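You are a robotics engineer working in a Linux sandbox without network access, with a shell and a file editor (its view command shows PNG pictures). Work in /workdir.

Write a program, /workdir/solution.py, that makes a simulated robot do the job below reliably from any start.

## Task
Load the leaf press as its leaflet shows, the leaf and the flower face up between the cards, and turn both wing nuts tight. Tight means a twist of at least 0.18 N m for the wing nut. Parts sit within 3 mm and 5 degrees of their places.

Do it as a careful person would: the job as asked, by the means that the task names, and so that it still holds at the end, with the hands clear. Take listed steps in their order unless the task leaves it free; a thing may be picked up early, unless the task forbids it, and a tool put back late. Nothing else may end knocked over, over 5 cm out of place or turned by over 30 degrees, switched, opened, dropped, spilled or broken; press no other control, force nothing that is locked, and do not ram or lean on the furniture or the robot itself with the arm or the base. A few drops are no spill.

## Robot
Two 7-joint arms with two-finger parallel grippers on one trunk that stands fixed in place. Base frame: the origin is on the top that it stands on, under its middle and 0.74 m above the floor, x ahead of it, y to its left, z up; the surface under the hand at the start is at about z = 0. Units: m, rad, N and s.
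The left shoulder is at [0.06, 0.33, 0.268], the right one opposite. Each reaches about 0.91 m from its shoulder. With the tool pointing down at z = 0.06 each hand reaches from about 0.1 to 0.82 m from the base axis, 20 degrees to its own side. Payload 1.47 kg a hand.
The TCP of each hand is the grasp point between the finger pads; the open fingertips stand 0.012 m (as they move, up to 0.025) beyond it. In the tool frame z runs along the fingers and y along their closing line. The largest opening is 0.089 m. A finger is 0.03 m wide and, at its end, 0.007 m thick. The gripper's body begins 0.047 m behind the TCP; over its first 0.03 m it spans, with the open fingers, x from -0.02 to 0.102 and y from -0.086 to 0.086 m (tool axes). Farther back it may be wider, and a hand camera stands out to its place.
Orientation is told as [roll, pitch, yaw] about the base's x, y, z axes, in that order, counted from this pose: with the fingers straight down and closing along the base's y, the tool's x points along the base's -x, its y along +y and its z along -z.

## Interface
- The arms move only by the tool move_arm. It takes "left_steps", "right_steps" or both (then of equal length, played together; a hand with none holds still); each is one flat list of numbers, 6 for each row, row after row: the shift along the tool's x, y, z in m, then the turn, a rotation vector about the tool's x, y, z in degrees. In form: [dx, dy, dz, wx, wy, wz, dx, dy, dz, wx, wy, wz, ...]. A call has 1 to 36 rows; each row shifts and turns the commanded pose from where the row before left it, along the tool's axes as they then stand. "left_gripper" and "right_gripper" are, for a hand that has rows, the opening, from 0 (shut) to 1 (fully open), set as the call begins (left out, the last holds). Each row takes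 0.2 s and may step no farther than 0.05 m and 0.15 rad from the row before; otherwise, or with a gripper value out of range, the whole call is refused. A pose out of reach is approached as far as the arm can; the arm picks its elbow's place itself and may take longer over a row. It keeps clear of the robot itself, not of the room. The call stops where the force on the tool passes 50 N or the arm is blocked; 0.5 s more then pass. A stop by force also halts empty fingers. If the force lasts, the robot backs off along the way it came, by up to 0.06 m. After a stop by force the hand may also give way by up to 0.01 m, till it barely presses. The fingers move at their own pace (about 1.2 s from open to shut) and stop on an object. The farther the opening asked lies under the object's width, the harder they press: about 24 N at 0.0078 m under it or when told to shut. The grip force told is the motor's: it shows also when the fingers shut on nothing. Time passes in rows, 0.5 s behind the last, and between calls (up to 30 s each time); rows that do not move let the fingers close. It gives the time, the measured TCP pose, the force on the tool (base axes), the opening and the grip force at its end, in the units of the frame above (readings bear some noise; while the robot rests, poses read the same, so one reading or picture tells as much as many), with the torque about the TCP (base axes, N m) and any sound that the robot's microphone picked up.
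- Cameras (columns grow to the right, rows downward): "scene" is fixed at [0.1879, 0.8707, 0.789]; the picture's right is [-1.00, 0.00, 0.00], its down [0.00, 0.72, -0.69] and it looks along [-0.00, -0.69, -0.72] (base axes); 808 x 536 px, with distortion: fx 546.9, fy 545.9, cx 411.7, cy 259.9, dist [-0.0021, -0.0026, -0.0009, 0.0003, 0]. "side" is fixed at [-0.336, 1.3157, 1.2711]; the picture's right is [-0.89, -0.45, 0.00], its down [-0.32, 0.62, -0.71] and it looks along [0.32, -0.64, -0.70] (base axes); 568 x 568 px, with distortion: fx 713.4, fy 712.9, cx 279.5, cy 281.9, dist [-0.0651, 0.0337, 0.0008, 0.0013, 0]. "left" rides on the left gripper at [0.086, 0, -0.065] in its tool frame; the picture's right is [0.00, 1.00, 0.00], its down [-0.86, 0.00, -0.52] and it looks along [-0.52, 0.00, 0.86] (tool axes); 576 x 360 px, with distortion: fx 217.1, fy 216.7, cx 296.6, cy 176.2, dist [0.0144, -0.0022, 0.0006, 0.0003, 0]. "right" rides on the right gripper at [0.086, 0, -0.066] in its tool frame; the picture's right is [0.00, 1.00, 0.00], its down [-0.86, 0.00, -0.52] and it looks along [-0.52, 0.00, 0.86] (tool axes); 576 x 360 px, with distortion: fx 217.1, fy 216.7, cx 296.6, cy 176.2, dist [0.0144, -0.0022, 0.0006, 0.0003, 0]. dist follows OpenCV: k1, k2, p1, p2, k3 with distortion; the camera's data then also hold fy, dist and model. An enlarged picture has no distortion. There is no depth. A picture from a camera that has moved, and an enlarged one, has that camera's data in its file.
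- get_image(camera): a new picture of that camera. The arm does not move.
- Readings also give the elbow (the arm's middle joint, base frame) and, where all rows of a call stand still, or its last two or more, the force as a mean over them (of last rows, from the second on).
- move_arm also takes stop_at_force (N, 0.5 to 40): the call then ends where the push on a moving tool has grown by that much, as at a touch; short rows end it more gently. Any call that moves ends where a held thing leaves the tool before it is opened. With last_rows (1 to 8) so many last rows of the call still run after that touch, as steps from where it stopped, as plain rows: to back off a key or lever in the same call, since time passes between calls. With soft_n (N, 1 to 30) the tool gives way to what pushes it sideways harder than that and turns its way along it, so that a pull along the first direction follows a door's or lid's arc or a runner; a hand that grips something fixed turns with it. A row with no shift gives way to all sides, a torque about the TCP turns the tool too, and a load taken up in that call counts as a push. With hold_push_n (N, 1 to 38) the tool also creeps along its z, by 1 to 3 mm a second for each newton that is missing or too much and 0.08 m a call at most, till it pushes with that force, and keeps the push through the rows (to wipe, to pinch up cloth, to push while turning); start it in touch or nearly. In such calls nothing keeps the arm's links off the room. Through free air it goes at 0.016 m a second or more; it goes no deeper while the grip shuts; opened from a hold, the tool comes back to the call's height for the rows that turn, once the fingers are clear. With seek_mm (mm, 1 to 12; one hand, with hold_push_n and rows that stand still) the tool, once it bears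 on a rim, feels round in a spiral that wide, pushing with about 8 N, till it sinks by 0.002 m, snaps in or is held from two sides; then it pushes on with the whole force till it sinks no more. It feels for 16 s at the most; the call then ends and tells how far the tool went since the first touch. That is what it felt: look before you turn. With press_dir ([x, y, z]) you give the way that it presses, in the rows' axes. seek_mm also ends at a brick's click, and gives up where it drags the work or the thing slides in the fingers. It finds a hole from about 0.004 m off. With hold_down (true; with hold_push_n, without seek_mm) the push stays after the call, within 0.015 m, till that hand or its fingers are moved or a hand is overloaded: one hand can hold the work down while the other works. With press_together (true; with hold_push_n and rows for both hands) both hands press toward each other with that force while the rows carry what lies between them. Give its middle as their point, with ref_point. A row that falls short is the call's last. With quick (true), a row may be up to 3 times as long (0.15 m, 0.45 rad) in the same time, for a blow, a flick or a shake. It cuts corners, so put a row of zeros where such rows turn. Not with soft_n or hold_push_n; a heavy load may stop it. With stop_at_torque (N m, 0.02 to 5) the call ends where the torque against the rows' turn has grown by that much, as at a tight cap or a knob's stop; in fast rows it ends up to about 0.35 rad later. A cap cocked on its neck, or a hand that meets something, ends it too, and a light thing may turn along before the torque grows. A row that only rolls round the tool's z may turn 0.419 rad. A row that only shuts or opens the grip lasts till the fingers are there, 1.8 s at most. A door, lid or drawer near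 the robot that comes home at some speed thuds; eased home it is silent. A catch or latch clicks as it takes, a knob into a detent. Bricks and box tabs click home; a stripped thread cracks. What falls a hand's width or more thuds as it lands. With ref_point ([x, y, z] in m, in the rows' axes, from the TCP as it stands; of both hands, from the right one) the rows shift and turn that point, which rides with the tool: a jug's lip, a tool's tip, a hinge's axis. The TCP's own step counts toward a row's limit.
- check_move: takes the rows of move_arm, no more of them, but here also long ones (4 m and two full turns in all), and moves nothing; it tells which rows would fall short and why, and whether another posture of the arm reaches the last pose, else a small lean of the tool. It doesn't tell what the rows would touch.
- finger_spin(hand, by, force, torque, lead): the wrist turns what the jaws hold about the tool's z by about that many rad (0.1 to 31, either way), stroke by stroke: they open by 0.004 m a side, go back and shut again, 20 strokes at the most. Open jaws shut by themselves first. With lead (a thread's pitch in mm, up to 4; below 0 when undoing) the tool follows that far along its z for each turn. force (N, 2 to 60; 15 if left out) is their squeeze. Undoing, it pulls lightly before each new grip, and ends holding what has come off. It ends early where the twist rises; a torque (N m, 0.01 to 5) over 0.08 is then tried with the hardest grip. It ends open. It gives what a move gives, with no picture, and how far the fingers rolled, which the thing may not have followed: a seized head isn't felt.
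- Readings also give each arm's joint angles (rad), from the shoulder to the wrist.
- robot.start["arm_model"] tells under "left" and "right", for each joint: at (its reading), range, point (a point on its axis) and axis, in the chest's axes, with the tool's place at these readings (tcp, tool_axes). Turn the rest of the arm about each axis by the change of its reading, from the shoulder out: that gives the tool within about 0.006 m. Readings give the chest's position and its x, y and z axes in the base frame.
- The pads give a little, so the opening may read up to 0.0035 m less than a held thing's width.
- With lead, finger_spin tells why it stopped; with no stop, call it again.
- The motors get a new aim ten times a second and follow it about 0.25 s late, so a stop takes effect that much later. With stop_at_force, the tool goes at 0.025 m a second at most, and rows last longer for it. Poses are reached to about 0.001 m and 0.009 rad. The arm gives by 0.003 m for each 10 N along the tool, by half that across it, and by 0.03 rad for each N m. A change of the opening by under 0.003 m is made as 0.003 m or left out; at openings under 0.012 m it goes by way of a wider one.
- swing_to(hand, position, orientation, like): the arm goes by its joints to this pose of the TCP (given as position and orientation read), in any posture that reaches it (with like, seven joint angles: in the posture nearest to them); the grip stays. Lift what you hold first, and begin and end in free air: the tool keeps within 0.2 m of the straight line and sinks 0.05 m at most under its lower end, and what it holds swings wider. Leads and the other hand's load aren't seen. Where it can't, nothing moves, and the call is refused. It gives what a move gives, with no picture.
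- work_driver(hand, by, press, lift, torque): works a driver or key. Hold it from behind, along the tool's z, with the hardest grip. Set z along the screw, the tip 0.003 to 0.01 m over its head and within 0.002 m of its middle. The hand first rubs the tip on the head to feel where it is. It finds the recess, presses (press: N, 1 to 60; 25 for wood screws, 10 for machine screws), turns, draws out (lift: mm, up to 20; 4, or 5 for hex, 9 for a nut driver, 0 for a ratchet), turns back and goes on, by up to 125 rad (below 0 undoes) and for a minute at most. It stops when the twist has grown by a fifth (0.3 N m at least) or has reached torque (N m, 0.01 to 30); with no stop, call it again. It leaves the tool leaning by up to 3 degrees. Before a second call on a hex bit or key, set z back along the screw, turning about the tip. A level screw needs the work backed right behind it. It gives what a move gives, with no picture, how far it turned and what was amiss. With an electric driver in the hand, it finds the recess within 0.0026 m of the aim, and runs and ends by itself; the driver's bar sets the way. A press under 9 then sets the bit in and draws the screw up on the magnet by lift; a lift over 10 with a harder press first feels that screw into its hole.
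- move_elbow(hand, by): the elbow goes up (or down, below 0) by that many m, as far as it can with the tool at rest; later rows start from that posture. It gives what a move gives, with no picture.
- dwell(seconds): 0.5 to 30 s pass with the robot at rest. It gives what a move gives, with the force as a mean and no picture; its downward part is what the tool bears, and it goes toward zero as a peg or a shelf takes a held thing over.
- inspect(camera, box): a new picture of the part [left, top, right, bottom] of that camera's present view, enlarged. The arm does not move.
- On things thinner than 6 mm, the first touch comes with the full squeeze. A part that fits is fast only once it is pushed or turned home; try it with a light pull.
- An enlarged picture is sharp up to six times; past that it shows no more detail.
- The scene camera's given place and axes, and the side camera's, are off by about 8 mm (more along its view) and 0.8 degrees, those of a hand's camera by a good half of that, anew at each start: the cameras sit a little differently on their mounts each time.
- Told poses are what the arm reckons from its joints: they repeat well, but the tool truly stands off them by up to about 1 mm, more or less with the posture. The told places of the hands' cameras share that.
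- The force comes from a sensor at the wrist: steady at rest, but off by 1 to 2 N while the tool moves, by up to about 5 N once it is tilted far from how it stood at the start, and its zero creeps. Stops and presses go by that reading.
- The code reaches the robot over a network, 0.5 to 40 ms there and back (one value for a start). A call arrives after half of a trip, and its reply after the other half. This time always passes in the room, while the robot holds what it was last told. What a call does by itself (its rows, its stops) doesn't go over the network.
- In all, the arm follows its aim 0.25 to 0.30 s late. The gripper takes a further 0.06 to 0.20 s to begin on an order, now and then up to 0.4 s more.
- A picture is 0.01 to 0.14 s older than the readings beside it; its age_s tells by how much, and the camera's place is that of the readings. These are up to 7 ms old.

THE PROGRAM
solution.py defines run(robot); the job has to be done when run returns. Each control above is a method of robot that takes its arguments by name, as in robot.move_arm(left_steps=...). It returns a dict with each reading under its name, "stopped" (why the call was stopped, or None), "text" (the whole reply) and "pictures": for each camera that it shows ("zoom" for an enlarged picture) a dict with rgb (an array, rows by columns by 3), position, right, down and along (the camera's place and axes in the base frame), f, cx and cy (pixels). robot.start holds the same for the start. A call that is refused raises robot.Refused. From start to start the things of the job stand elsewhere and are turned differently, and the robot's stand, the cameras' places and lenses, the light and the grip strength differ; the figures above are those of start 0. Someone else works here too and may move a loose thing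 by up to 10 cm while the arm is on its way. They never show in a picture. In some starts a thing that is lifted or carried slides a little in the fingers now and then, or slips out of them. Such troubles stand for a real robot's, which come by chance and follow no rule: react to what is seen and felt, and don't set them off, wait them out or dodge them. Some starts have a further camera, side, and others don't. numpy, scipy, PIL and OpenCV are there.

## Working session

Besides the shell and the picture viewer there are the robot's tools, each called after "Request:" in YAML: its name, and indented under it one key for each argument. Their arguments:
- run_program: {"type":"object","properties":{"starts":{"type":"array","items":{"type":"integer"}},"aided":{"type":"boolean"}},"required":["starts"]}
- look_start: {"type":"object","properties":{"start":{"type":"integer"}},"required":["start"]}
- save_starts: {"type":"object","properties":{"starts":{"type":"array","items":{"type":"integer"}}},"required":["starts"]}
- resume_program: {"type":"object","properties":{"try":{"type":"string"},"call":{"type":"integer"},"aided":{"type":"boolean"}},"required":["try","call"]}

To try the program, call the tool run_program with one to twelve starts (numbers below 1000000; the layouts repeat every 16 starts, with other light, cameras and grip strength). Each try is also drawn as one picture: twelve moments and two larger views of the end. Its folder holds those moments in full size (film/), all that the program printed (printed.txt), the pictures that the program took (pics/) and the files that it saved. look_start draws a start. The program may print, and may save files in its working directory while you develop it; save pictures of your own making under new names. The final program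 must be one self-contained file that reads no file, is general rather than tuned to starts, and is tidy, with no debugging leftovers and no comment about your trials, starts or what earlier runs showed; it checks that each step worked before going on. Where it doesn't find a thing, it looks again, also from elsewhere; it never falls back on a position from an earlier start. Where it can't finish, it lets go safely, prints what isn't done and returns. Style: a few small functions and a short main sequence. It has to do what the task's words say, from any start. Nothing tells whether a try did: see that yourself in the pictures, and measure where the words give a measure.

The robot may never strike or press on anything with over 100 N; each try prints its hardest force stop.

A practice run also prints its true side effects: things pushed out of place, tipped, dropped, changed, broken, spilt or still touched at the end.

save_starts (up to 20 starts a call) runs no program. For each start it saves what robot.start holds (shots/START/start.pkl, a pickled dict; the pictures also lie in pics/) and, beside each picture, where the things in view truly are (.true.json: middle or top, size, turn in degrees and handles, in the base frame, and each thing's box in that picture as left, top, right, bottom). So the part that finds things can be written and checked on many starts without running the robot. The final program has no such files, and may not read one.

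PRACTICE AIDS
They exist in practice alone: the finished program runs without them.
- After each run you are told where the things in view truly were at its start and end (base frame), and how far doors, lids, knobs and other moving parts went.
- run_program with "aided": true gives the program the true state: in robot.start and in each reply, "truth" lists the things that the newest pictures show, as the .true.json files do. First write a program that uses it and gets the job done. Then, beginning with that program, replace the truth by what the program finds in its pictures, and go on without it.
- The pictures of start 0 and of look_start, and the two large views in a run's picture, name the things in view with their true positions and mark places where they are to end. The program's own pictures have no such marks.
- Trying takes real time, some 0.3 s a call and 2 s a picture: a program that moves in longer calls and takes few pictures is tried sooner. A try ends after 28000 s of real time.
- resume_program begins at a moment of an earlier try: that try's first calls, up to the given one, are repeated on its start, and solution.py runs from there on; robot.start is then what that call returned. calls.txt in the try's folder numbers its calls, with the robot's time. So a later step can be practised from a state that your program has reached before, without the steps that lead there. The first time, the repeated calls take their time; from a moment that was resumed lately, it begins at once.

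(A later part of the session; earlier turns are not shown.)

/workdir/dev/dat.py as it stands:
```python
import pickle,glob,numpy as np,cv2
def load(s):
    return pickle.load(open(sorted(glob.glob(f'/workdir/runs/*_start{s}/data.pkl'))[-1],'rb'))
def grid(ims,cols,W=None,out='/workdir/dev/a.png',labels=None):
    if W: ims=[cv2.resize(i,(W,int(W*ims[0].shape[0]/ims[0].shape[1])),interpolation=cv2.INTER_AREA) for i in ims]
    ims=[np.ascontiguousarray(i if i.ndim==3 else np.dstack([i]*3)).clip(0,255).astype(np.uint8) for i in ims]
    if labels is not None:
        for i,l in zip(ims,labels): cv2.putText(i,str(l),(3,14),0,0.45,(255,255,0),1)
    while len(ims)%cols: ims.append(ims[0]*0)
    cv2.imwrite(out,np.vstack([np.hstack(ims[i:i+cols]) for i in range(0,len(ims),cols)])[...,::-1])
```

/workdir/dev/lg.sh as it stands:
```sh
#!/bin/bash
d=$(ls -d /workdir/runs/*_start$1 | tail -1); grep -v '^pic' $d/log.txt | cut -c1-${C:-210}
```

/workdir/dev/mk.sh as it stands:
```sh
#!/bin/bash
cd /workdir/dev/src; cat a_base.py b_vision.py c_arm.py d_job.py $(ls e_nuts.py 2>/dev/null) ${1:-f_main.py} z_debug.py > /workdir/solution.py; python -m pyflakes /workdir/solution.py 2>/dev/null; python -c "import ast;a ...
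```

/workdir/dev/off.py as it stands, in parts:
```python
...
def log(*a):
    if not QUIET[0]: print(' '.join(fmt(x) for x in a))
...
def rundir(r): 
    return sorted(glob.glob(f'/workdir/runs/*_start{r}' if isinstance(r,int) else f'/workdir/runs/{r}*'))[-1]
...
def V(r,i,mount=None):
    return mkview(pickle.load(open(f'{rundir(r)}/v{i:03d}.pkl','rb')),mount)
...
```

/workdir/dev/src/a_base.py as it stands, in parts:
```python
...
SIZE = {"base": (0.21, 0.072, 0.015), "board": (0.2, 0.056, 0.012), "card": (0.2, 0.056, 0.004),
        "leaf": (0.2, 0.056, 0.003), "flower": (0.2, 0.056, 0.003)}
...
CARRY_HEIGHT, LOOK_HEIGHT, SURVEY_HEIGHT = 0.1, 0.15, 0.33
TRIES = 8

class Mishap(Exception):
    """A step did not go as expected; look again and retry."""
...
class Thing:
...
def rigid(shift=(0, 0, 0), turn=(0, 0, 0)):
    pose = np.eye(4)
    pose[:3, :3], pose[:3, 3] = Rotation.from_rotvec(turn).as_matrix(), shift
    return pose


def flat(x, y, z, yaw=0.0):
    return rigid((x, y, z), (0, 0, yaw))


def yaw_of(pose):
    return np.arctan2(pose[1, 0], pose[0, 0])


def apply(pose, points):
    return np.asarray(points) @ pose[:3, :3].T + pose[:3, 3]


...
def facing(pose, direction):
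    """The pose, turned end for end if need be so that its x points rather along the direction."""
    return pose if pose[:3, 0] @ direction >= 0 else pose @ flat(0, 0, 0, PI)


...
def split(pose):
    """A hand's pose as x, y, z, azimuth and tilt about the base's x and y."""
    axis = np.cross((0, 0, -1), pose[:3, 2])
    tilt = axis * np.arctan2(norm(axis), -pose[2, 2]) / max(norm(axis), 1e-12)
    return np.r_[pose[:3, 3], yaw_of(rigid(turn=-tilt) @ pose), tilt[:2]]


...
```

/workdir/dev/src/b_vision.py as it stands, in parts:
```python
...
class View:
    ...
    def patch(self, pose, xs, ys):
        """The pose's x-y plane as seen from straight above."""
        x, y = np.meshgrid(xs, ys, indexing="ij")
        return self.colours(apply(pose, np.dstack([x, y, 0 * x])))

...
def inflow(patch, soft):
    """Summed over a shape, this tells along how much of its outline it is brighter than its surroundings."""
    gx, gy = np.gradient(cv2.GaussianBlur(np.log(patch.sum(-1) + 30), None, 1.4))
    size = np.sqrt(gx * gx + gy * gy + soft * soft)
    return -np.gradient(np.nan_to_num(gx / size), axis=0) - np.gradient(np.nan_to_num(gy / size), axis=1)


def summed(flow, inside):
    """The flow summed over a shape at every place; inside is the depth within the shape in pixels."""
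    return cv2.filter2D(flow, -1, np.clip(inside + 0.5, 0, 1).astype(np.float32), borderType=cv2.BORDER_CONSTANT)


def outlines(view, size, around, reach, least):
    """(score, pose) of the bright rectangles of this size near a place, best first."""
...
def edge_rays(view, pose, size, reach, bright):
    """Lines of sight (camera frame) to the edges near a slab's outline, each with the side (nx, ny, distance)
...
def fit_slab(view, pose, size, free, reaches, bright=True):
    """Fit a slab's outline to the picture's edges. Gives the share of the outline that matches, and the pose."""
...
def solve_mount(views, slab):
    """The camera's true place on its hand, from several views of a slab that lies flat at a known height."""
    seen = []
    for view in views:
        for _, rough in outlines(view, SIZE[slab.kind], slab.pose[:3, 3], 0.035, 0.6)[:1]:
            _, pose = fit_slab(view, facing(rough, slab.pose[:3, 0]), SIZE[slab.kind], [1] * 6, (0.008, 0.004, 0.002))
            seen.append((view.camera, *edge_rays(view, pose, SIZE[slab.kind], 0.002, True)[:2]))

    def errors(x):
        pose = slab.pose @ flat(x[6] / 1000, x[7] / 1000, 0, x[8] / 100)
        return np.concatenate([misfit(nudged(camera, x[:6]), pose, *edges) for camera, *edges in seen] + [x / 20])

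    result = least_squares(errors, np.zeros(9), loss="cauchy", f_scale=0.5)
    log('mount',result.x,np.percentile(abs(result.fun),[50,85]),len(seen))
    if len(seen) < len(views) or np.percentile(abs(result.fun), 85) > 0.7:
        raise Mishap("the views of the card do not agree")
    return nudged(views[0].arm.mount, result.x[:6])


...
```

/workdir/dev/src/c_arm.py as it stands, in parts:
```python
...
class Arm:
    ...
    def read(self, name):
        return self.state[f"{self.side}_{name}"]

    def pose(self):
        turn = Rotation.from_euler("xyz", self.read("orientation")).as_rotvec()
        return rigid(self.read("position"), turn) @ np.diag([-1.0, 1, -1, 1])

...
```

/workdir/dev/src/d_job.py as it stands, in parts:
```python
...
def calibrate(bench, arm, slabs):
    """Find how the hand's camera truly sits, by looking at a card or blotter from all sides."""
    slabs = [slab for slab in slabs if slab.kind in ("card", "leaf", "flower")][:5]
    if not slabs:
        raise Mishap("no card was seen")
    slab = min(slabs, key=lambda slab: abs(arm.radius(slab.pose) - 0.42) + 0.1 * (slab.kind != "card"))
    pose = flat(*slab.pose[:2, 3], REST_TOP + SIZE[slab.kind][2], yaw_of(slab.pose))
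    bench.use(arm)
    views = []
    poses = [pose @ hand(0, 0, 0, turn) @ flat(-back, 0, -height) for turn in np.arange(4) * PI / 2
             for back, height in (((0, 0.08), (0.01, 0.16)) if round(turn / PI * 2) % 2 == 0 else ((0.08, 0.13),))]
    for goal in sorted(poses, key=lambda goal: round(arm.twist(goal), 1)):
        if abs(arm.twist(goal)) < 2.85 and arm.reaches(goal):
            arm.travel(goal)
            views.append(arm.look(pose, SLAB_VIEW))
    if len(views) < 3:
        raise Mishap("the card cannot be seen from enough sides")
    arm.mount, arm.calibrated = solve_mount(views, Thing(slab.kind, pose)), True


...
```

```bash
cd /workdir; dev/lg.sh 0 | head -30; python dev/off.py 017 3 6-11
```

```text
swing [-0.607 -0.106 -0.414 1.798 -0.042 1.438 -0.014] [-0.995 -0.096 -0.049 1.798 -0.005 1.436 -0.044] [-0.0004 -0.0002 -0.     -0.0006 -0.0025  0.0016]
swing [-0.559 -0.812 0.991 2.133 0.614 1.375 0.229] [0.866 -0.328 -0.038 2.169 -0.15 1.192 0.871] [ 0.0005  0.0005  0.0003  0.0052 -0.0041 -0.003 ]
swing [0.705 -0.855 -0.403 2.473 -0.377 1.33 0.475] [0.098 -0.77 0.012 2.491 -0.009 1.25 0.113] [ 0.0004  0.0006 -0.0001 -0.0034  0.0014  0.003 ]
swing [0.058 -0.592 -0.59 2.285 -0.251 1.222 -0.403] [-0.698 -0.469 0.002 2.292 0.117 1.196 -0.733] [-0.0002 -0.0002  0.0006  0.0008  0.0021 -0.004 ]
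swing [-0.501 -0.752 0.977 2.143 0.557 1.333 0.278] [0.85 -0.33 -0.031 2.176 -0.14 1.183 0.869] [ 0.0005 -0.0001  0.0011  0.0033 -0.0034 -0.004 ]
swing [0.709 -0.846 -0.403 2.464 -0.379 1.335 0.466] [0.103 -0.761 0.012 2.484 -0.016 1.25 0.108] [-0.0005 -0.0007 -0.0002 -0.0062  0.0039  0.001 ]
swing [0.052 -0.593 -0.586 2.286 -0.253 1.22 -0.401] [-0.702 -0.471 0.007 2.29 0.115 1.196 -0.731] [-0.0001  0.0003  0.0004  0.0008  0.0021 -0.004 ]
swing [0.452 0.255 0.695 1.937 -0.194 1.011 -2.274] [1.047 0.201 0.049 1.941 -0.01 0.995 -2.405] [ 0.      0.0006 -0.0004 -0.0015  0.0045  0.0004]
mount [ -3.8055   0.1574 -12.5376   0.099    2.2492  -1.8884   2.0284   3.597    3.5664] [0.1256 0.2705] 4
swing [1.281 -0.555 -0.555 2.276 -0.471 1.222 0.904] [0.541 -0.456 0.033 2.295 -0.126 1.121 0.613] [ 0.0004  0.0003 -0.0001  0.0044 -0.0096  0.004 ]
swing [0.48 -0.754 -0.506 2.417 -0.372 1.203 0.155] [-0.176 -0.639 -0.024 2.433 0.037 1.133 -0.208] [ 0.     -0.0005  0.0004 -0.001   0.0047  0.    ]
swing [-0.185 -0.225 -0.565 2.054 0.031 1.119 -0.763] [-0.791 -0.188 -0.019 2.056 0.175 1.126 -0.873] [-0.0008  0.0005  0.0006  0.0006  0.0021  0.002 ]
swing [-0.853 -0.787 1.3 1.85 0.679 1.347 0.339] [0.826 -0.037 0.077 1.885 -0.19 1.162 0.967] [ 0.0002 -0.0001 -0.0002  0.001   0.0042  0.003 ]
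swing [0.679 -0.88 -0.775 2.342 -0.599 1.3 0.155] [-0.401 -0.555 -0.014 2.381 0.099 1.117 -0.449] [-0.0006 -0.      0.0006 -0.0002 -0.0069  0.002 ]
swing [0.387 0.29 0.768 1.918 -0.23 1.026 -2.251] [1.042 0.216 0.054 1.92 -0.014 1.011 -2.407] [-0.0001 -0.0001  0.0003  0.0005 -0.0042 -0.0027]
mount [ -4.3093   1.3916 -12.7306   0.6954   2.492   -2.5736   4.9583   1.8767   4.2541] [0.1285 0.2666] 4
swing [1.072 -0.981 -0.391 2.522 -0.445 1.449 0.857] [0.417 -0.881 0.016 2.546 -0.058 1.323 0.438] [ 0.0006  0.0002  0.0004 -0.0014  0.0013 -0.001 ]
swing [0.237 -0.974 -0.553 2.468 -0.426 1.401 -0.098] [-0.616 -0.775 -0.003 2.489 0.103 1.295 -0.642] [-0.0002 -0.0005  0.0007  0.002   0.0044 -0.    ]
swing [-0.199 -0.888 0.67 2.381 0.459 1.37 0.248] [0.827 -0.632 -0.035 2.402 -0.147 1.262 0.829] [ 0.0007  0.0003  0.001  -0.0063  0.0019 -0.006 ]
swing [0.6 -1.117 -0.443 2.546 -0.457 1.499 0.358] [-0.159 -0.958 -0.019 2.574 0.016 1.358 -0.173] [ 0.0005 -0.0003 -0.001  -0.0006 -0.0021  0.001 ]
swing [-0.241 -0.51 -0.565 2.241 -0.155 1.216 -0.717] [-0.92 -0.415 -0.017 2.243 0.143 1.213 -0.979] [ 0.      0.0002  0.0008 -0.0006 -0.0021  0.005 ]
swing [0.485 0.269 0.663 1.915 -0.192 1.021 -2.272] [1.052 0.215 0.047 1.92 -0.014 1.007 -2.398] [-0.0007 -0.0005 -0.0009 -0.0035 -0.0015  0.0016]
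mount [ -4.8032   0.9335 -12.4683   0.4429   2.773   -3.4126   3.833   -0.9941   5.1598] [0.1095 0.2482] 4
swing [1.312 -0.365 -0.426 2.168 -0.298 1.215 0.99] [0.852 -0.33 -0.035 2.175 -0.143 1.182 0.86] [-0.0003 -0.0004  0.0009  0.0058  0.003  -0.001 ]
swing [0.688 -0.845 -0.394 2.47 -0.365 1.328 0.459] [0.094 -0.763 0.012 2.485 -0.009 1.25 0.108] [-0.001  -0.     -0.0001 -0.0014  0.0017 -0.001 ]
swing [0.051 -0.597 -0.583 2.288 -0.255 1.223 -0.401] [-0.696 -0.478 0 2.295 0.119 1.196 -0.735] [ 0.0003  0.0003 -0.0003  0.0016  0.0003  0.001 ]
swing [-0.674 -0.923 1.014 2.117 0.717 1.454 0.147] [0.74 -0.325 0.063 2.169 -0.113 1.183 0.848] [-0.0007  0.0006  0.0004  0.0109  0.0058  0.0009]
swing [0.597 -0.909 -0.88 2.241 -0.644 1.421 -0.056] [-0.709 -0.457 0.014 2.279 0.119 1.203 -0.737] [-0.0005  0.0003  0.001  -0.0048 -0.0037 -0.011 ]
swing [0.445 0.264 0.7 1.929 -0.197 1.021 -2.274] [1.059 0.208 0.035 1.927 -0.007 1.011 -2.409] [-0.0006  0.0004 -0.0008 -0.0035 -0.0033 -0.003 ]
mount [  0.5907   0.4733 -12.6232   0.2794  -0.2183   1.0742   2.3829   2.7525  -0.2109] [0.0881 0.2218] 4
```

View /workdir/dev/a.png

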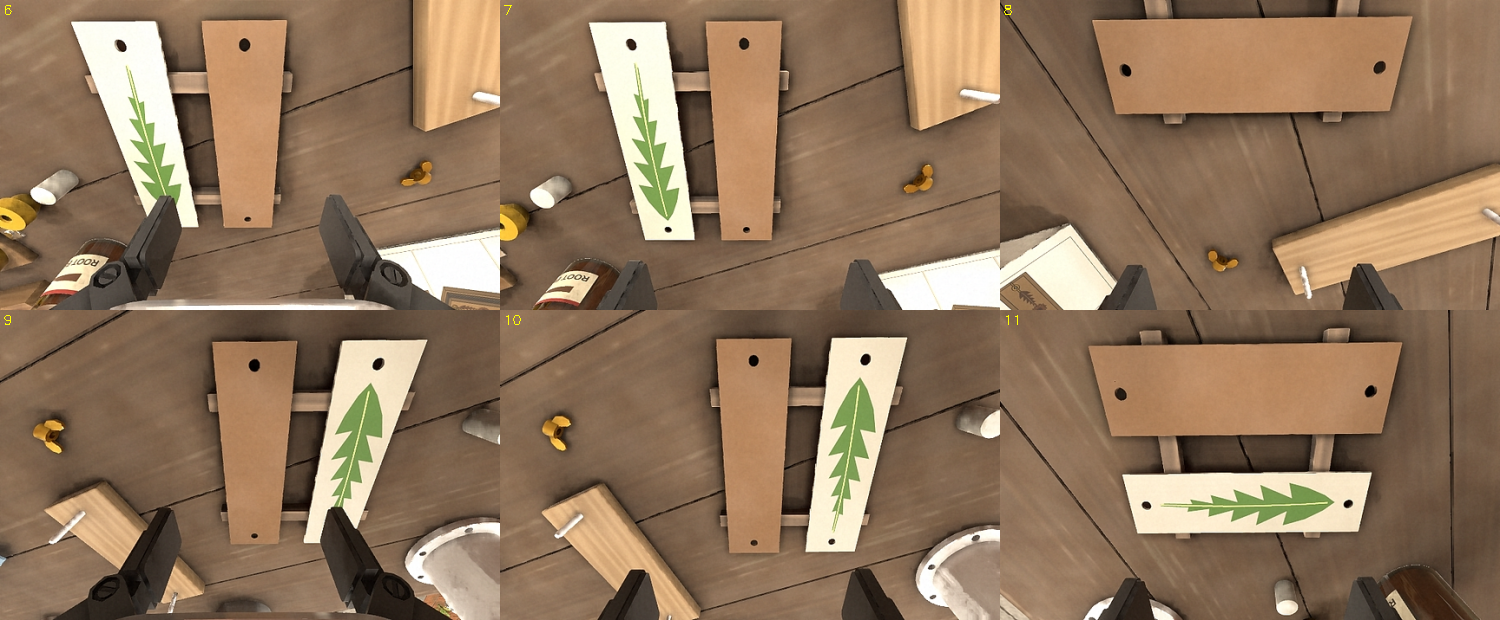

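```bash
cd /workdir/dev; cat > t11.py <<'E'
from off import *
import re
vs=[V('017',i) for i in range(6,12)]
slab=Thing('card',flat(0.285,-0.127,0.018,np.radians(-21)))
for v in vs:
    o=outlines(v,SIZE['card'],slab.pose[:3,3],0.035,0.3)
    print(split(v.tool),[(round(s,2),(inv(slab.pose)@p)[:3,3].round(4)) for s,p in o])
st=pickle.load(open('/workdir/shots/0/start.pkl','rb')); M=st['arm_model']['left']
print(M.keys())
def fk(q):
    T=np.eye(4)
    for a,at,p,ax in zip(q,M['at'],M['point'],M['axis']):
        T=T@rigid(p)@rigid(turn=np.array(ax)*(a-at))@rigid(-np.array(p))
    P=np.eye(4); P[:3,3]=M['tcp']; P[:3,:3]=np.array(M['tool_axes']).T
    return T@P
for l in open(rundir('017')+'/log.txt').readlines()[:45]:
    if l.startswith('swing'):
        a,b=[np.array(x.split(),float) for x in re.findall(r'\[(.*?)\]',l)[:2]]
        P=[fk(a+(b-a)*t) for t in np.linspace(0,1,11)]
        d=np.array([p[:3,3]-P[0][:3,3] for p in P]); print(a[2],d[5].round(3),np.degrees(Rotation.from_matrix((inv(P[0])@P[5])[:3,:3]).as_rotvec()).round(1))
E
python t11.py
```

```text
[ 0.2886 -0.1255  0.0986  2.7766 -0.0029 -0.0021] [(np.float32(0.66), array([-0.0047, -0.0018,  0.    ]))]
[ 0.2968 -0.1294  0.1784  2.7766 -0.0045 -0.0004] [(np.float32(0.71), array([ 0.0009, -0.0023,  0.    ]))]
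[ 0.3164 -0.0502  0.1478 -1.9386 -0.0007 -0.0019] [(np.float32(0.38), array([-0.0223,  0.0022,  0.    ]))]
[ 0.2881 -0.1252  0.0979 -0.3666  0.0007  0.0019] [(np.float32(0.65), array([ 0.0056, -0.0005,  0.    ]))]
[ 0.2782 -0.1211  0.1773 -0.3666  0.0007  0.0019] [(np.float32(0.71), array([0., 0., 0.]))]
[ 0.2587 -0.1997  0.1489  1.2026  0.0042  0.0027] [(np.float32(0.38), array([ 0.0041, -0.0038,  0.    ]))]
dict_keys(['at', 'range', 'point', 'axis', 'slides', 'tcp', 'tool_axes'])
-0.414 [ 0.    -0.     0.001] [0.1 0.1 0. ]
0.991 [-0.022  0.014  0.06 ] [-5.8  1.9 -0.6]
-0.403 [-0.005  0.     0.007] [0.1 0.4 0.1]
-0.59 [-0.004 -0.002  0.011] [1.1 0.4 0.1]
0.977 [-0.018  0.012  0.052] [-5.3  1.7 -0.7]
-0.403 [-0.005 -0.     0.006] [0.1 0.5 0.1]
-0.586 [-0.004 -0.002  0.012] [1.1 0.4 0.2]
0.695 [-0.001  0.002 -0.007] [-0.7  0.6  0. ]
-0.555 [-0.004  0.002  0.011] [-0.3  1.  -0.1]
-0.506 [-0.005 -0.001  0.009] [0.4 0.6 0. ]
-0.565 [-0.001 -0.     0.004] [ 0.4  0.4 -0.1]
1.3 [-0.033  0.026  0.118] [-11.    3.4  -1.9]
-0.775 [-0.016 -0.005  0.03 ] [1.9 1.6 0.6]
0.768 [-0.002  0.002 -0.009] [-1.2  0.7  0.2]
-0.391 [-0.006  0.002  0.007] [-0.   0.5  0.1]
-0.553 [-0.01  -0.005  0.014] [1.2 0.4 0.4]
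```

```bash
cd /workdir/dev; python - <<'E'
s=open('src/b_vision.py').read()
old=s[s.index("    seen = []\n    for view in views:\n        for _, rough in outlines"):s.index("    def errors(x):")]
new='''    seen, size = [], SIZE[slab.kind]
    for view in views:
        found = [item for rise in np.linspace(-0.016, 0.016, 5)
                 for item in outlines(view, size, slab.pose[:3, 3] + (0, 0, rise), 0.035, 0.6)]
        if not found:
            raise Mishap("the card is not where it was")
        rough = facing(max(found, key=lambda item: item[0])[1], slab.pose[:3, 0])
        _, pose = fit_slab(view, rough, size, [1] * 6, (0.008, 0.004, 0.002))
        log('calview',max(f[0] for f in found),_,(inv(slab.pose)@pose)[:3,3])
        seen.append((view.camera, *edge_rays(view, pose, size, 0.002, True)[:2]))

'''
s=s.replace(old,new).replace("if len(seen) < len(views) or np.percentile","if np.percentile")
open('src/b_vision.py','w').write(s)
E
cat > t11.py <<'E'
from off import *
slab=Thing('card',flat(0.285,-0.127,0.018,np.radians(-21)))
import time
for k in range(0,4):
    t=time.time()
    try: solve_mount([V('017',i) for i in range(6+12*k,12+12*k)],slab)
    except Mishap as e: print(e)
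    print(time.time()-t)
E
python t11.py
```

```text
calview 0.8279 0.9911 [ 0.0061 -0.0011 -0.0107]
calview 0.8257 1 [ 0.0061 -0.0017 -0.0108]
the card is not where it was
1.236379623413086
calview 0.8324 1 [ 0.0061 -0.001  -0.0108]
calview 0.8257 1 [ 0.0072 -0.0011 -0.0105]
the card is not where it was
1.2307531833648682
calview 0.8302 0.9911 [ 0.0059 -0.0008 -0.0109]
calview 0.8188 1 [ 0.0063 -0.0006 -0.011 ]
the card is not where it was
1.2246837615966797
calview 0.8306 1 [ 0.006  -0.0009 -0.0107]
calview 0.8253 0.9911 [ 0.0063 -0.0014 -0.011 ]
the card is not where it was
1.2391462326049805
```

```bash
cd /workdir/dev; python - <<'E'
s=open('src/b_vision.py').read()
old=s[s.index("    gx, gy = np.gradient(cv2.GaussianBlur(np.log"):s.index("def summed(")]
new='''    level = np.log(patch.sum(-1) + 30)
    seen = np.isfinite(level).astype(np.float32)
    level = cv2.GaussianBlur(np.nan_to_num(level), None, 1.4) / (cv2.GaussianBlur(seen, None, 1.4) + 1e-6)
    gx, gy = np.gradient(level) * seen
    size = np.sqrt(gx * gx + gy * gy + soft * soft)
    return -np.gradient(gx / size, axis=0) - np.gradient(gy / size, axis=1)


'''
s=s.replace(old,new)
open('src/b_vision.py','w').write(s)
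s=open('src/d_job.py').read()
s=s.replace("((0.08, 0.13),)","((0.06, 0.13),)")
open('src/d_job.py','w').write(s)
E
python t11.py; python t10.py | cut -c1-250 | sed 's/([^)]*)//g' 
```

```text
calview 0.911 0.9911 [ 0.0061 -0.0011 -0.0107]
calview 0.9355 1 [ 0.006  -0.0017 -0.0108]
calview 0.933 1 [ 0.0003  0.0057 -0.0109]
calview 0.8898 0.9821 [-0.0069 -0.0005 -0.0108]
calview 0.9267 1 [-0.0073 -0.0002 -0.0111]
calview 0.9283 1 [-0.0015 -0.0075 -0.0109]
mount [ -0.2703   0.204  -12.6422   0.1259   0.2744   0.6289  -0.5301  -0.8761   0.4155] [0.0986 0.2401] 6
2.477696180343628
calview 0.9119 1 [ 0.0061 -0.001  -0.0108]
calview 0.9319 1 [ 0.0072 -0.0011 -0.0105]
calview 0.9284 1 [-0.      0.0058 -0.011 ]
calview 0.8985 1 [-0.0067 -0.0006 -0.0109]
calview 0.9274 1 [-0.0072 -0.0003 -0.0108]
calview 0.9251 1 [-0.0011 -0.0076 -0.011 ]
mount [ -0.0362   1.1228 -12.6188   0.5697   0.1247   0.4262  -0.241   -0.7697   0.5149] [0.103  0.3381] 6
2.503556966781616
calview 0.9071 0.9911 [ 0.0059 -0.0008 -0.0109]
calview 0.9289 1 [ 0.0063 -0.0006 -0.011 ]
calview 0.9257 1 [ 0.0001  0.0061 -0.0107]
calview 0.8924 0.9911 [-0.0068 -0.0005 -0.0106]
calview 0.9223 0.9911 [-0.0073 -0.0003 -0.0108]
calview 0.917 1 [-0.0013 -0.0071 -0.011 ]
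mount [  1.0679   0.615  -12.4419   0.338   -0.4994   0.7268  -0.4948  -0.4726  -0.0428] [0.1057 0.2378] 6
2.5034801959991455
calview 0.9087 1 [ 0.006  -0.0009 -0.0107]
calview 0.9317 1 [ 0.0063 -0.0014 -0.011 ]
calview 0.9271 1 [ 0.0003  0.0061 -0.0111]
calview 0.8901 1 [-0.007  -0.0005 -0.011 ]
calview 0.9233 0.9911 [-0.0073 -0.0002 -0.011 ]
calview 0.9228 1 [-0.0009 -0.0074 -0.0112]
mount [ -0.4095   0.613  -12.6616   0.3457   0.3389   0.362   -0.3541  -0.7191   0.713 ] [0.1161 0.2376] 6
2.4959452152252197
16 ba0.97 bo0.83 ca0.94 ca0.93 ca0.94 fl0.96 le0.97 []
17 ba0.98 bo0.92 ca0.95 ca0.93 ca0.93 fl0.97 le0.98 []
18 ba0.96 bo0.98 ca0.95 ca0.92 ca0.93 fl0.97 le0.98 [, , ('base', 0.72, [
19 ba0.97 bo0.97 ca0.95 ca0.93 ca0.92 fl0.96 le0.97 [, , ('base', 0.71, [0.7300000190734
20 ba0.96 bo0.97 ca0.93 ca0.92 ca0.90 fl0.97 le0.97 []
21 ba0.96 bo0.94 ca0.96 ca0.93 ca0.94 fl0.96 le0.97 [, , ('base', 0.76, [0.
22 ba0.97 bo0.96 ca0.95 ca0.94 ca0.95 fl0.97 le0.98 []
23 ba0.97 bo0.98 ca0.94 ca0.93 ca0.92 fl0.96 le0.97 []
24 ba0.96 bo0.96 ca0.92 ca0.93 ca0.92 fl0.97 le0.97 [, , ('card', 0.7, [0.98
25 ba0.97 bo0.94 ca0.95 ca0.91 ca0.92 fl0.96 le0.97 []
26 ba0.97 bo0.93 ca0.95 ca0.93 ca0.91 fl0.97 le0.96 [, ]
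27 ba0.97 bo0.96 ca0.91 ca0.93 ca0.95 fl0.97 le0.97 []
28 ba0.97 bo0.98 ca0.94 ca0.93 ca0.94 fl0.96 le0.97 [, , ('board', 0.7, [0.
29 ba0.96 bo0.98 ca0.95 ca0.93 ca0.94 fl0.97 le0.97 []
30 ba0.97 bo0.97 ca0.92 ca0.94 ca0.93 fl0.97 le0.97 [, ]
31 ba0.94 bo0.96 ca0.90 ca0.94 ca0.92 fl0.96 le0.97 []
```

```bash
cd /workdir; sed -i "/log('calview'/d" dev/src/b_vision.py; sed -i "s/        log('swing',joints.*/        pass/" dev/src/c_arm.py; sed -i 's/^TRIES = 8/TRIES = 3/' dev/src/a_base.py; dev/mk.sh
```

```text
(no output)
```

Request:
run_program:
  starts: [0]
  aided: true

```text
start 0: the program ran to its end; ended at 776 s after 451 calls; force stops 0; side effects: none; picture: runs/018_start0/film.png
truly, at the start (base frame, m): press base middle [0.216, 0.057, 0.027], turned 2.0 degrees; corrugated card middle [0.33, 0.353, 0.016], turned 20.0 degrees; leaf blotter middle [0.254, -0.208, 0.016], turned -21.0 degrees; corrugated card middle [0.3, 0.433, 0.016], turned 20.0 degrees; flower blotter middle [0.359, 0.272, 0.016], turned 20.0 degrees; corrugated card middle [0.285, -0.127, 0.016], turned -21.0 degrees; top board middle [0.176, 0.526, 0.018], turned 174.0 degrees; wing nut middle [0.423, 0.137, 0.007], turned -157.0 degrees; wing nut middle [0.378, 0.027, 0.007], turned -50.0 degrees; leaf press leaflet middle [0.608, 0.136, 0.133], turned -94.0 degrees; long slatted rest middle [0.315, 0.393, 0.007], turned -70.0 degrees; short slatted rest middle [0.269, -0.167, 0.007], turned -111.0 degrees; mesh screen middle [0.357, 0.761, 0.06], turned 0.0 degrees; mesh screen middle [0.357, 0.797, 0.06], turned 0.0 degrees
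truly, at the end (base frame, m): press base middle [0.215, 0.057, 0.027], turned -22.0 degrees; corrugated card middle [0.278, 0.082, 0.018], turned -23.0 degrees; leaf blotter middle [0.215, 0.058, 0.021], turned -22.0 degrees; corrugated card middle [0.215, 0.057, 0.025], turned -22.0 degrees; flower blotter middle [0.215, 0.057, 0.028], turned -23.0 degrees; corrugated card middle [0.215, 0.058, 0.018], turned -22.0 degrees; top board middle [0.176, 0.526, 0.018], turned 174.0 degrees; wing nut middle [0.423, 0.137, 0.007], turned -157.0 degrees; wing nut middle [0.378, 0.027, 0.007], turned -50.0 degrees; mesh screen middle [0.357, 0.761, 0.06], turned 0.0 degrees; mesh screen middle [0.357, 0.797, 0.06], turned 0.0 degrees; mesh screen middle [0.357, 0.833, 0.06], turned 0.0 degrees; flower brew flagon middle [0.377, -0.805, 0.068], turned -90.0 degrees; mesh screen middle [0.357, 0.869, 0.06], turned 0.0 degrees; screen stand middle [0.357, 0.815, 0.018], turned -90.0 degrees; red airlock middle [0.417, -0.552, 0.051], turned -90.0 degrees
layer 1 (card): a stud was not seen
layer 1 (card): a stud was not seen
layer 5 (card): the left arm stopped short: stopped in row 16 (left hand): the held thing left the tool; the commanded pose is now the measured one
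layer 5 (card): a stud was not seen
layer 5 (card): no card was seen
Not done: layer 5 (card) and all after it.
```

```bash
cd /workdir; dev/lg.sh 0 | head -90
```

```text
mount [  0.4196   0.8222 -12.4824   0.4326  -0.0733   0.4103   2.2119   3.2251   0.4558] [0.0956 0.2096] 6
mount [-2.6981  2.5353 -6.2408 -0.2628  0.5626 -0.1739  2.0784  2.9545  0.511 ] [0.1171 0.3034] 6
survey [[card 285 -128 17 158] [card 330 353 17 20] [card 300 435 17 20] [leaf 255 -207 17 -21] [flower 360 273 17 20] [board 175 525 17 171] [nut 381 27 7 0] [nut 431 140 7 0] [base 215 57 15 3]] [ 0.508  -0.0
DONE finding the parts 110.7 135.7
room [[0.0045 [0.215 0.057] -0.3976] [0.005 [0.225 0.057] -0.2476] [0.005828 [0.225 0.067] -0.2476]]
choose shift the base right 0.007737 [ 0.215   0.057   0.0262  0.0524 -0.     -0.    ]
lying base 0.9732 [0.2156 0.0571 0.015 ] 1.952 [-0.0154  0.    ]
took 0.0721 18.6 0 [-0.1 -1.6 1.2]
 * 178.1 right [ 0.215   0.0572  0.0265 -0.3926 -0.0008 -0.0018] [0 -1.3 1] elb 0.5421 stopped in row 34 (right hand): the force on the tool changed by as much as was asked; the commanded pose now lies on the r
DONE making room 110.7 180.8
choose take layer 1 right 0.0153 [ 0.285  -0.1278  0.032  -0.3665 -0.      0.    ]
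stud 0.9891 0.9 2.7
stud 0.5587 -3.5 -3.8
survey [[card 283 -126 17 158] [card 330 353 17 20] [card 300 433 17 20] [leaf 255 -207 17 -21] [flower 360 272 17 20] [board 175 523 17 171] [nut 377 29 7 0] [nut 423 135 7 0] [base 215 59 15 -24]] [ 0.508  -0
choose take layer 1 right 0.01524 [ 0.2825 -0.1265  0.032  -0.3665 -0.      0.    ]
stud 0.9914 -0.9 -0.4
stud 0.568 -0.4 4.7
survey [[card 285 -126 17 158] [card 330 354 17 20] [card 300 434 17 20] [leaf 255 -209 17 -21] [flower 360 273 17 20] [board 175 529 17 174] [nut 384 23 7 0] [nut 431 139 7 0] [base 215 57 15 -24]] [ 0.508  -0
choose take layer 1 left 0.01285 [ 0.285  -0.1261  0.032  -0.3665 -0.      0.    ]
stud 0.9891 0.3 2
stud 0.9863 -3 -3.8
press [0.2939 0.0242 0.054 ] 0.1733 -22.45
lying card 1 [ 0.2841 -0.1274  0.018 ] 159.2 [ 0.0268 -0.    ]
took 0.0561 18.8 0 [0 -0.1 0.2]
in hand 0.931 [-0.1179  0.2094 -0.3779] [-0.0248  4.6427  1.2053] [ 0.1079  0.3096 15.9821]
stud 0.937 -0.2 -0.1
holes [[-0.7078  0.0966 12.6598] [-0.4476  0.7318 12.173 ]]
 * 404.6 left [ 0.2143  0.0573  0.0384 -0.3856  0.0063  0.005 ] [-0.1 0.3 0.6] elb 0.565 stopped in row 30 (left hand): the force on the tool changed by as much as was asked; the commanded pose now lies on the 
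lowered 0.0005991 [-0.1 0.3 0.6] [0 -0.01 0.01]
stud 0.9903 1.301e-14 -0.4
choose check layer 1 left 0.003457 [ 0.2144  0.0571  0.15   -0.3918 -0.      0.    ]
stud 0.9893 0.9 1.9
stud 0.983 -2.8 -3.7
press [0.2938 0.024  0.054 ] 0.1731 -22.5
check card 0.8482 [-0.2272  0.684 ]
DONE layer 1 (card) 411.1 361.4
choose take layer 2 left 0.00477 [ 0.255  -0.2086  0.032  -0.3665 -0.      0.    ]
stud 0.9906 1.1 2.1
stud 0.9826 -2.9 -3.5
press [0.2941 0.024  0.054 ] 0.1733 -22.55
lying leaf 1 [ 0.2541 -0.208   0.0174] -20.71 [0.0533 0.    ]
took 0.0561 18.1 0 [-0.2 -0.2 2.7]
in hand 0.9655 [-0.1837 -0.4358 -0.8638] [ 0.0435 -6.9708  2.7395] [-0.5051  0.2227 16.6352]
stud 0.9795 -0.1 -0.3
holes [[ 0.3042 -0.0848 11.3864] [ 0.3132 -0.0685 10.5435]]
lowered 0 [0.1 0 0.1] [0.01 -0.02 0.01]
stud 0.9851 -0.1 -0.3
choose check layer 2 left 0.003449 [ 0.2146  0.057   0.15   -0.3936 -0.      0.    ]
stud 0.9849 5.7 -0.5
stud 0.969 -3 -3.7
press [0.2939 0.024  0.054 ] 0.1733 -22.48
check leaf 0.8661 [-0.574   1.2921]
DONE layer 2 (leaf) 453.4 361.4
choose take layer 3 left 0.01971 [ 0.328   0.4443  0.032   0.3665 -0.     -0.    ]
choose shift the card left 0.01805 [ 0.328   0.4443  0.032   0.3665 -0.     -0.    ]
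lying card 1 [0.2998 0.4332 0.018 ] 20.13 [-0.0356  0.    ]
took 0.0561 18.7 0 [-0.1 0 0.1]
 * 488.1 left [ 0.3141 -0.1385  0.0341 -0.3646  0.0025  0.0065] [-0.2 0.3 1] elb 0.4869 stopped in row 34 (left hand): the force on the tool changed by as much as was asked; the commanded pose now lies on the r
choose take layer 3 left 0.00362 [ 0.285  -0.1278  0.033  -0.3665 -0.      0.    ]
stud 0.984 1.8 -2.1
stud 0.9769 0.6 4.7
press [0.294 0.024 0.054] 0.1732 -22.52
lying card 1 [ 0.2848 -0.1263  0.0178] -20.9 [ 0.2322 -0.    ]
took 0.0561 19 0 [-0.1 -0.2 0.2]
in hand 0.9828 [0.0514 0.2434 0.1954] [-0.0499  3.0428 -2.4189] [-0.1617  0.2651 15.0421]
stud 0.7215 -0.5 1.301e-14
holes [[ 0.0758 -0.104  12.0275] [ 0.0809 -0.0973 12.8861]]
lowered 0 [-0.1 0 -0.2] [0.01 -0.04 0.01]
stud 0.9913 -0.4 0.1
choose check layer 3 left 0.003449 [ 0.2146  0.0569  0.15   -0.3931 -0.      0.    ]
stud 0.9905 5.7 -0.5
stud 0.9806 -2.6 -3.6
press [0.2938 0.0239 0.054 ] 0.173 -22.56
check card 0.9554 [0.3364 0.7902]
DONE layer 3 (card) 534.2 361.4
choose take layer 4 left 0.01262 [ 0.36    0.2729  0.032   0.3665 -0.     -0.    ]
stud 0.9882 5.9 -0.6
stud 0.9844 -2.9 -3.6
press [0.2939 0.0239 0.054 ] 0.1732 -22.52
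lying flower 1 [0.3593 0.272  0.0171] 20.14 [ 0.0989 -0.    ]
took 0.0561 18.1 0 [0 -0.2 0.3]
in hand 1 [ 0.4828 -0.5561 -0.4554] [-0.0397 -3.7576 -2.3028] [ 0.1818  0.2146 16.5427]
stud 0.9735 1.301e-14 0.1
holes [[-0.3319  0.1238 10.6839] [-0.0027  0.9115 10.4284]]
lowered 0 [0 -0.2 -0.2] [0.04 -0.02 0.02]
stud 0.9888 -0.1 -0.2
choose check layer 4 left 0.00345 [ 0.2145  0.0568  0.15   -0.3931 -0.      0.    ]
stud 0.9884 5.7 -0.3
stud 0.9846 -2.9 -3.5
press [0.2937 0.024  0.054 ] 0.1733 -22.55
```

```bash
cd /workdir; dev/lg.sh 0 | tail -n +91; grep -n "" runs/018_start0/log.txt | grep -B1 "stud 0.5" | head
```

```text
check flower 0.9375 [-0.1379  0.5781]
DONE layer 4 (flower) 577.4 361.4
choose take layer 5 left 0.004305 [ 0.33    0.3535  0.032   0.3665 -0.     -0.    ]
stud 0.9851 6.2 -0.4
stud 0.9818 -2.9 -3.6
press [0.2941 0.0241 0.054 ] 0.1732 -22.52
lying card 1 [0.3295 0.3527 0.0178] 20.11 [-0.0271  0.    ]
took 0.0561 18.9 0 [-0.1 -0.1 0.5]
 * 606.7 left [ 0.2327  0.0571  0.1002 -0.4016 -0.0038 -0.0038] [0 -0.1 0.1] elb 0.561 stopped in row 16 (left hand): the held thing left the tool; the commanded pose is now the measured one []
survey [[board 175 526 17 171] [nut 380 26 7 0] [nut 431 140 7 0] [base 205 57 15 -24]] [ 0.508  -0.0305]
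choose check layer 5 right 0.003151 [ 0.205   0.0572  0.15    2.7227  0.     -0.    ]
stud 0.9897 -4.3 2.4
stud 0.5049 -4.1 -4.3
survey [[board 175 523 17 171] [nut 381 26 7 0] [nut 431 139 7 0] [base 203 56 15 -24]] [ 0.508  -0.0305]
choose check layer 5 right 0.00345 [ 0.2025  0.0556  0.15   -0.4189 -0.      0.    ]
stud 0.9847 3.8 -5.9
stud 0.989 0.4 4.7
press [0.2941 0.0239 0.054 ] 0.1734 -22.5
check flower 0.5089 [-0.5648  1.002 ]
34:pic 21
35:stud 0.5587 -3.5 -3.8
--
47:pic 30
48:stud 0.568 -0.4 4.7
--
194:pic 91
195:stud 0.5049 -4.1 -4.3
```

View /workdir/runs/018_start0/film.png

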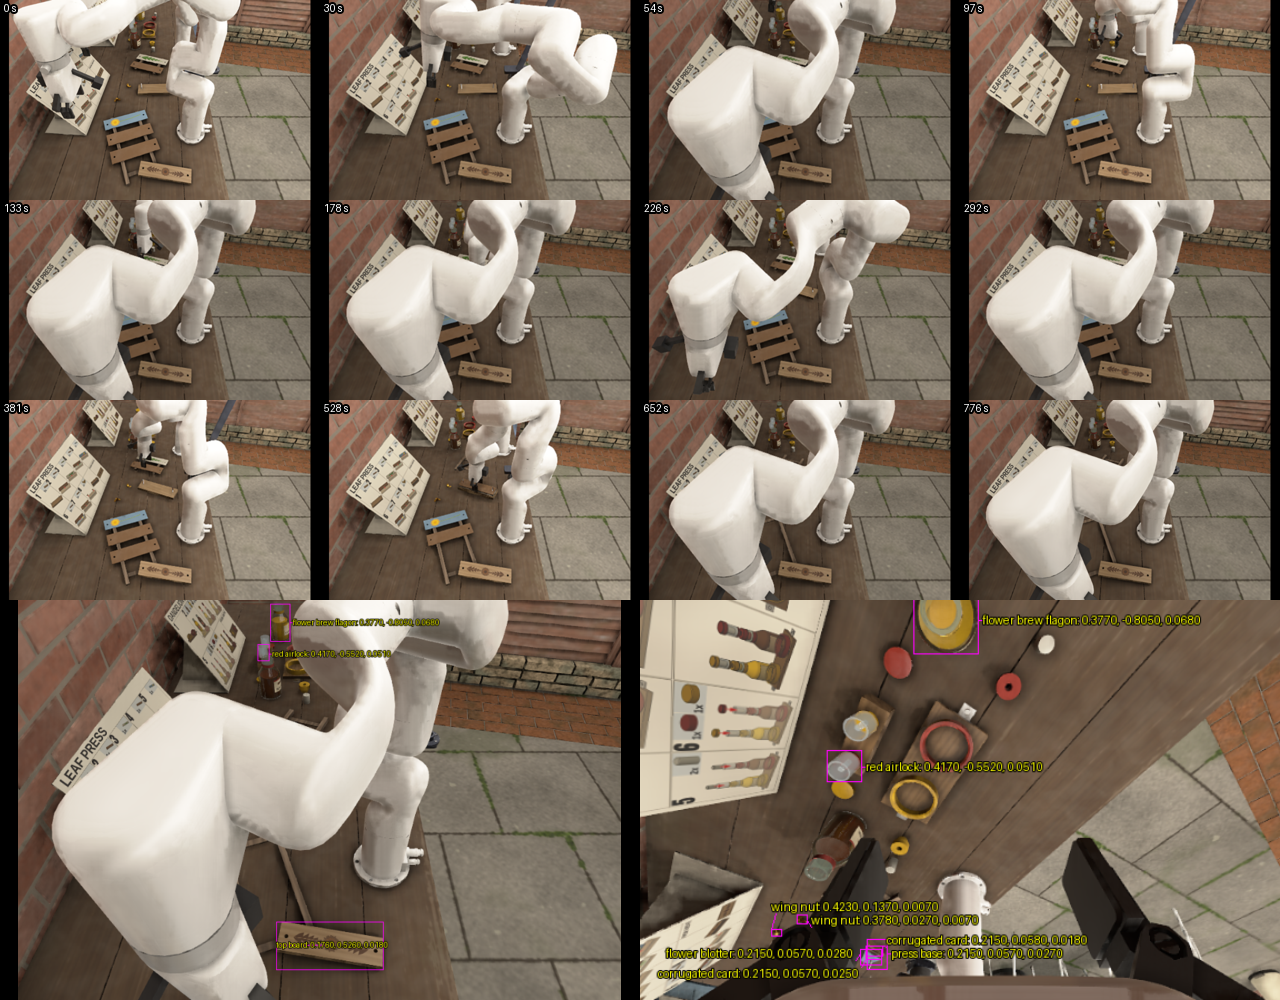

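```bash
cd /workdir; grep -n "" runs/018_start0/log.txt | sed -n '170,200p' | cut -c1-80; python dev/off.py 018 3 19 20 21 30 40 41 83 86 89 90 91 92
```

```text
170:DONE layer 4 (flower) 577.4 361.4
171:choose take layer 5 left 0.004305 [ 0.33    0.3535  0.032   0.3665 -0.     -
172:pic 78
173:pic 79
174:stud 0.9851 6.2 -0.4
175:pic 80
176:stud 0.9818 -2.9 -3.6
177:press [0.2941 0.0241 0.054 ] 0.1732 -22.52
178:pic 81
179:lying card 1 [0.3295 0.3527 0.0178] 20.11 [-0.0271  0.    ]
180:took 0.0561 18.9 0 [-0.1 -0.1 0.5]
181: * 606.7 left [ 0.2327  0.0571  0.1002 -0.4016 -0.0038 -0.0038] [0 -0.1 0.1]
182:pic 82
183:pic 83
184:pic 84
185:pic 85
186:pic 86
187:pic 87
188:survey [[board 175 526 17 171] [nut 380 26 7 0] [nut 431 140 7 0] [base 205 
189:choose check layer 5 right 0.003151 [ 0.205   0.0572  0.15    2.7227  0.    
190:pic 88
191:pic 89
192:pic 90
193:stud 0.9897 -4.3 2.4
194:pic 91
195:stud 0.5049 -4.1 -4.3
196:pic 92
197:pic 93
198:pic 94
199:pic 95
200:pic 96
```

View /workdir/dev/a.png

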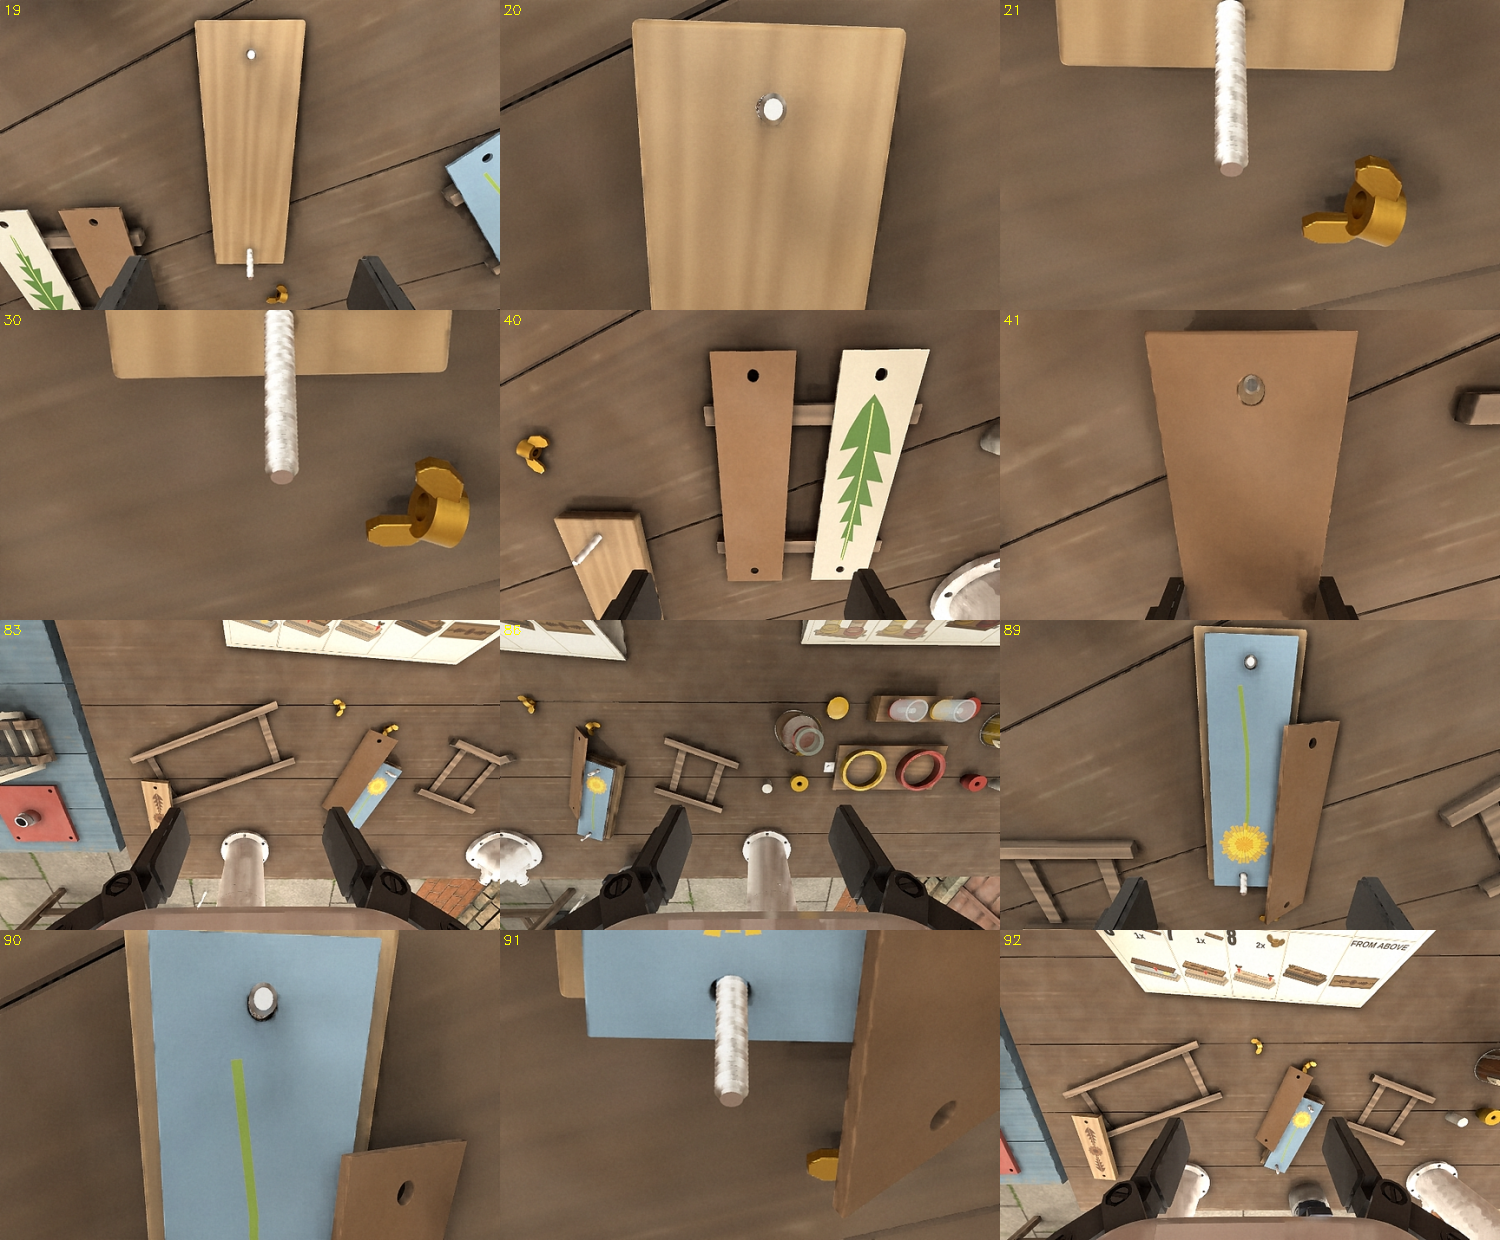

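```bash
cd /workdir/dev; cat > t12.py <<'E'
from off import *
L=open(rundir('018')+'/log.txt').read().split('\n')
last=[]
P=flat(0.2146,0.057,0.015,np.radians(-22.5))
for l in L:
    if l.startswith('pic'): last.append(int(l.split()[1]))
    if l.startswith('press'):
        v=V('018',last[-3]); out=[]
        for br in (True,False):
            m,p=fit_slab(v,P,SIZE['base'],(1,1,0,0,0,1),(0.003,0.002),br)
            out+=[round(m,2),apply(p,(0.086,0,0))[:2].round(4),np.degrees(yaw_of(p)).round(2)]
        print(last[-3],l,out)
E
python t12.py
```

```text
37 press [0.2939 0.0242 0.054 ] 0.1733 -22.45 [np.float64(0.98), array([0.2942, 0.0244]), np.float64(-22.49), np.float64(0.98), array([0.2942, 0.0244]), np.float64(-22.49)]
44 press [0.2938 0.024  0.054 ] 0.1731 -22.5 [np.float64(0.98), array([0.2944, 0.0243]), np.float64(-22.59), np.float64(0.99), array([0.2944, 0.0243]), np.float64(-22.59)]
47 press [0.2941 0.024  0.054 ] 0.1733 -22.55 [np.float64(0.98), array([0.2943, 0.0243]), np.float64(-22.49), np.float64(0.98), array([0.2943, 0.0243]), np.float64(-22.49)]
54 press [0.2939 0.024  0.054 ] 0.1733 -22.48 [np.float64(0.88), array([0.2941, 0.0244]), np.float64(-22.54), np.float64(0.88), array([0.2941, 0.0244]), np.float64(-22.55)]
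58 press [0.294 0.024 0.054] 0.1732 -22.52 [np.float64(0.88), array([0.2942, 0.0241]), np.float64(-22.55), np.float64(0.93), array([0.2941, 0.0241]), np.float64(-22.55)]
65 press [0.2938 0.0239 0.054 ] 0.173 -22.56 [np.float64(0.88), array([0.2943, 0.0243]), np.float64(-22.59), np.float64(0.88), array([0.2943, 0.0242]), np.float64(-22.6)]
68 press [0.2939 0.0239 0.054 ] 0.1732 -22.52 [np.float64(0.88), array([0.2943, 0.0244]), np.float64(-22.52), np.float64(0.89), array([0.2943, 0.0244]), np.float64(-22.53)]
75 press [0.2937 0.024  0.054 ] 0.1733 -22.55 [np.float64(0.89), array([0.2942, 0.0242]), np.float64(-22.64), np.float64(0.91), array([0.2942, 0.0242]), np.float64(-22.66)]
78 press [0.2941 0.0241 0.054 ] 0.1732 -22.52 [np.float64(0.88), array([0.2942, 0.0242]), np.float64(-22.64), np.float64(0.89), array([0.2942, 0.0242]), np.float64(-22.64)]
99 press [0.2941 0.0239 0.054 ] 0.1734 -22.5 [np.float64(0.66), array([0.2941, 0.0241]), np.float64(-22.55), np.float64(0.69), array([0.2941, 0.0241]), np.float64(-22.57)]
```

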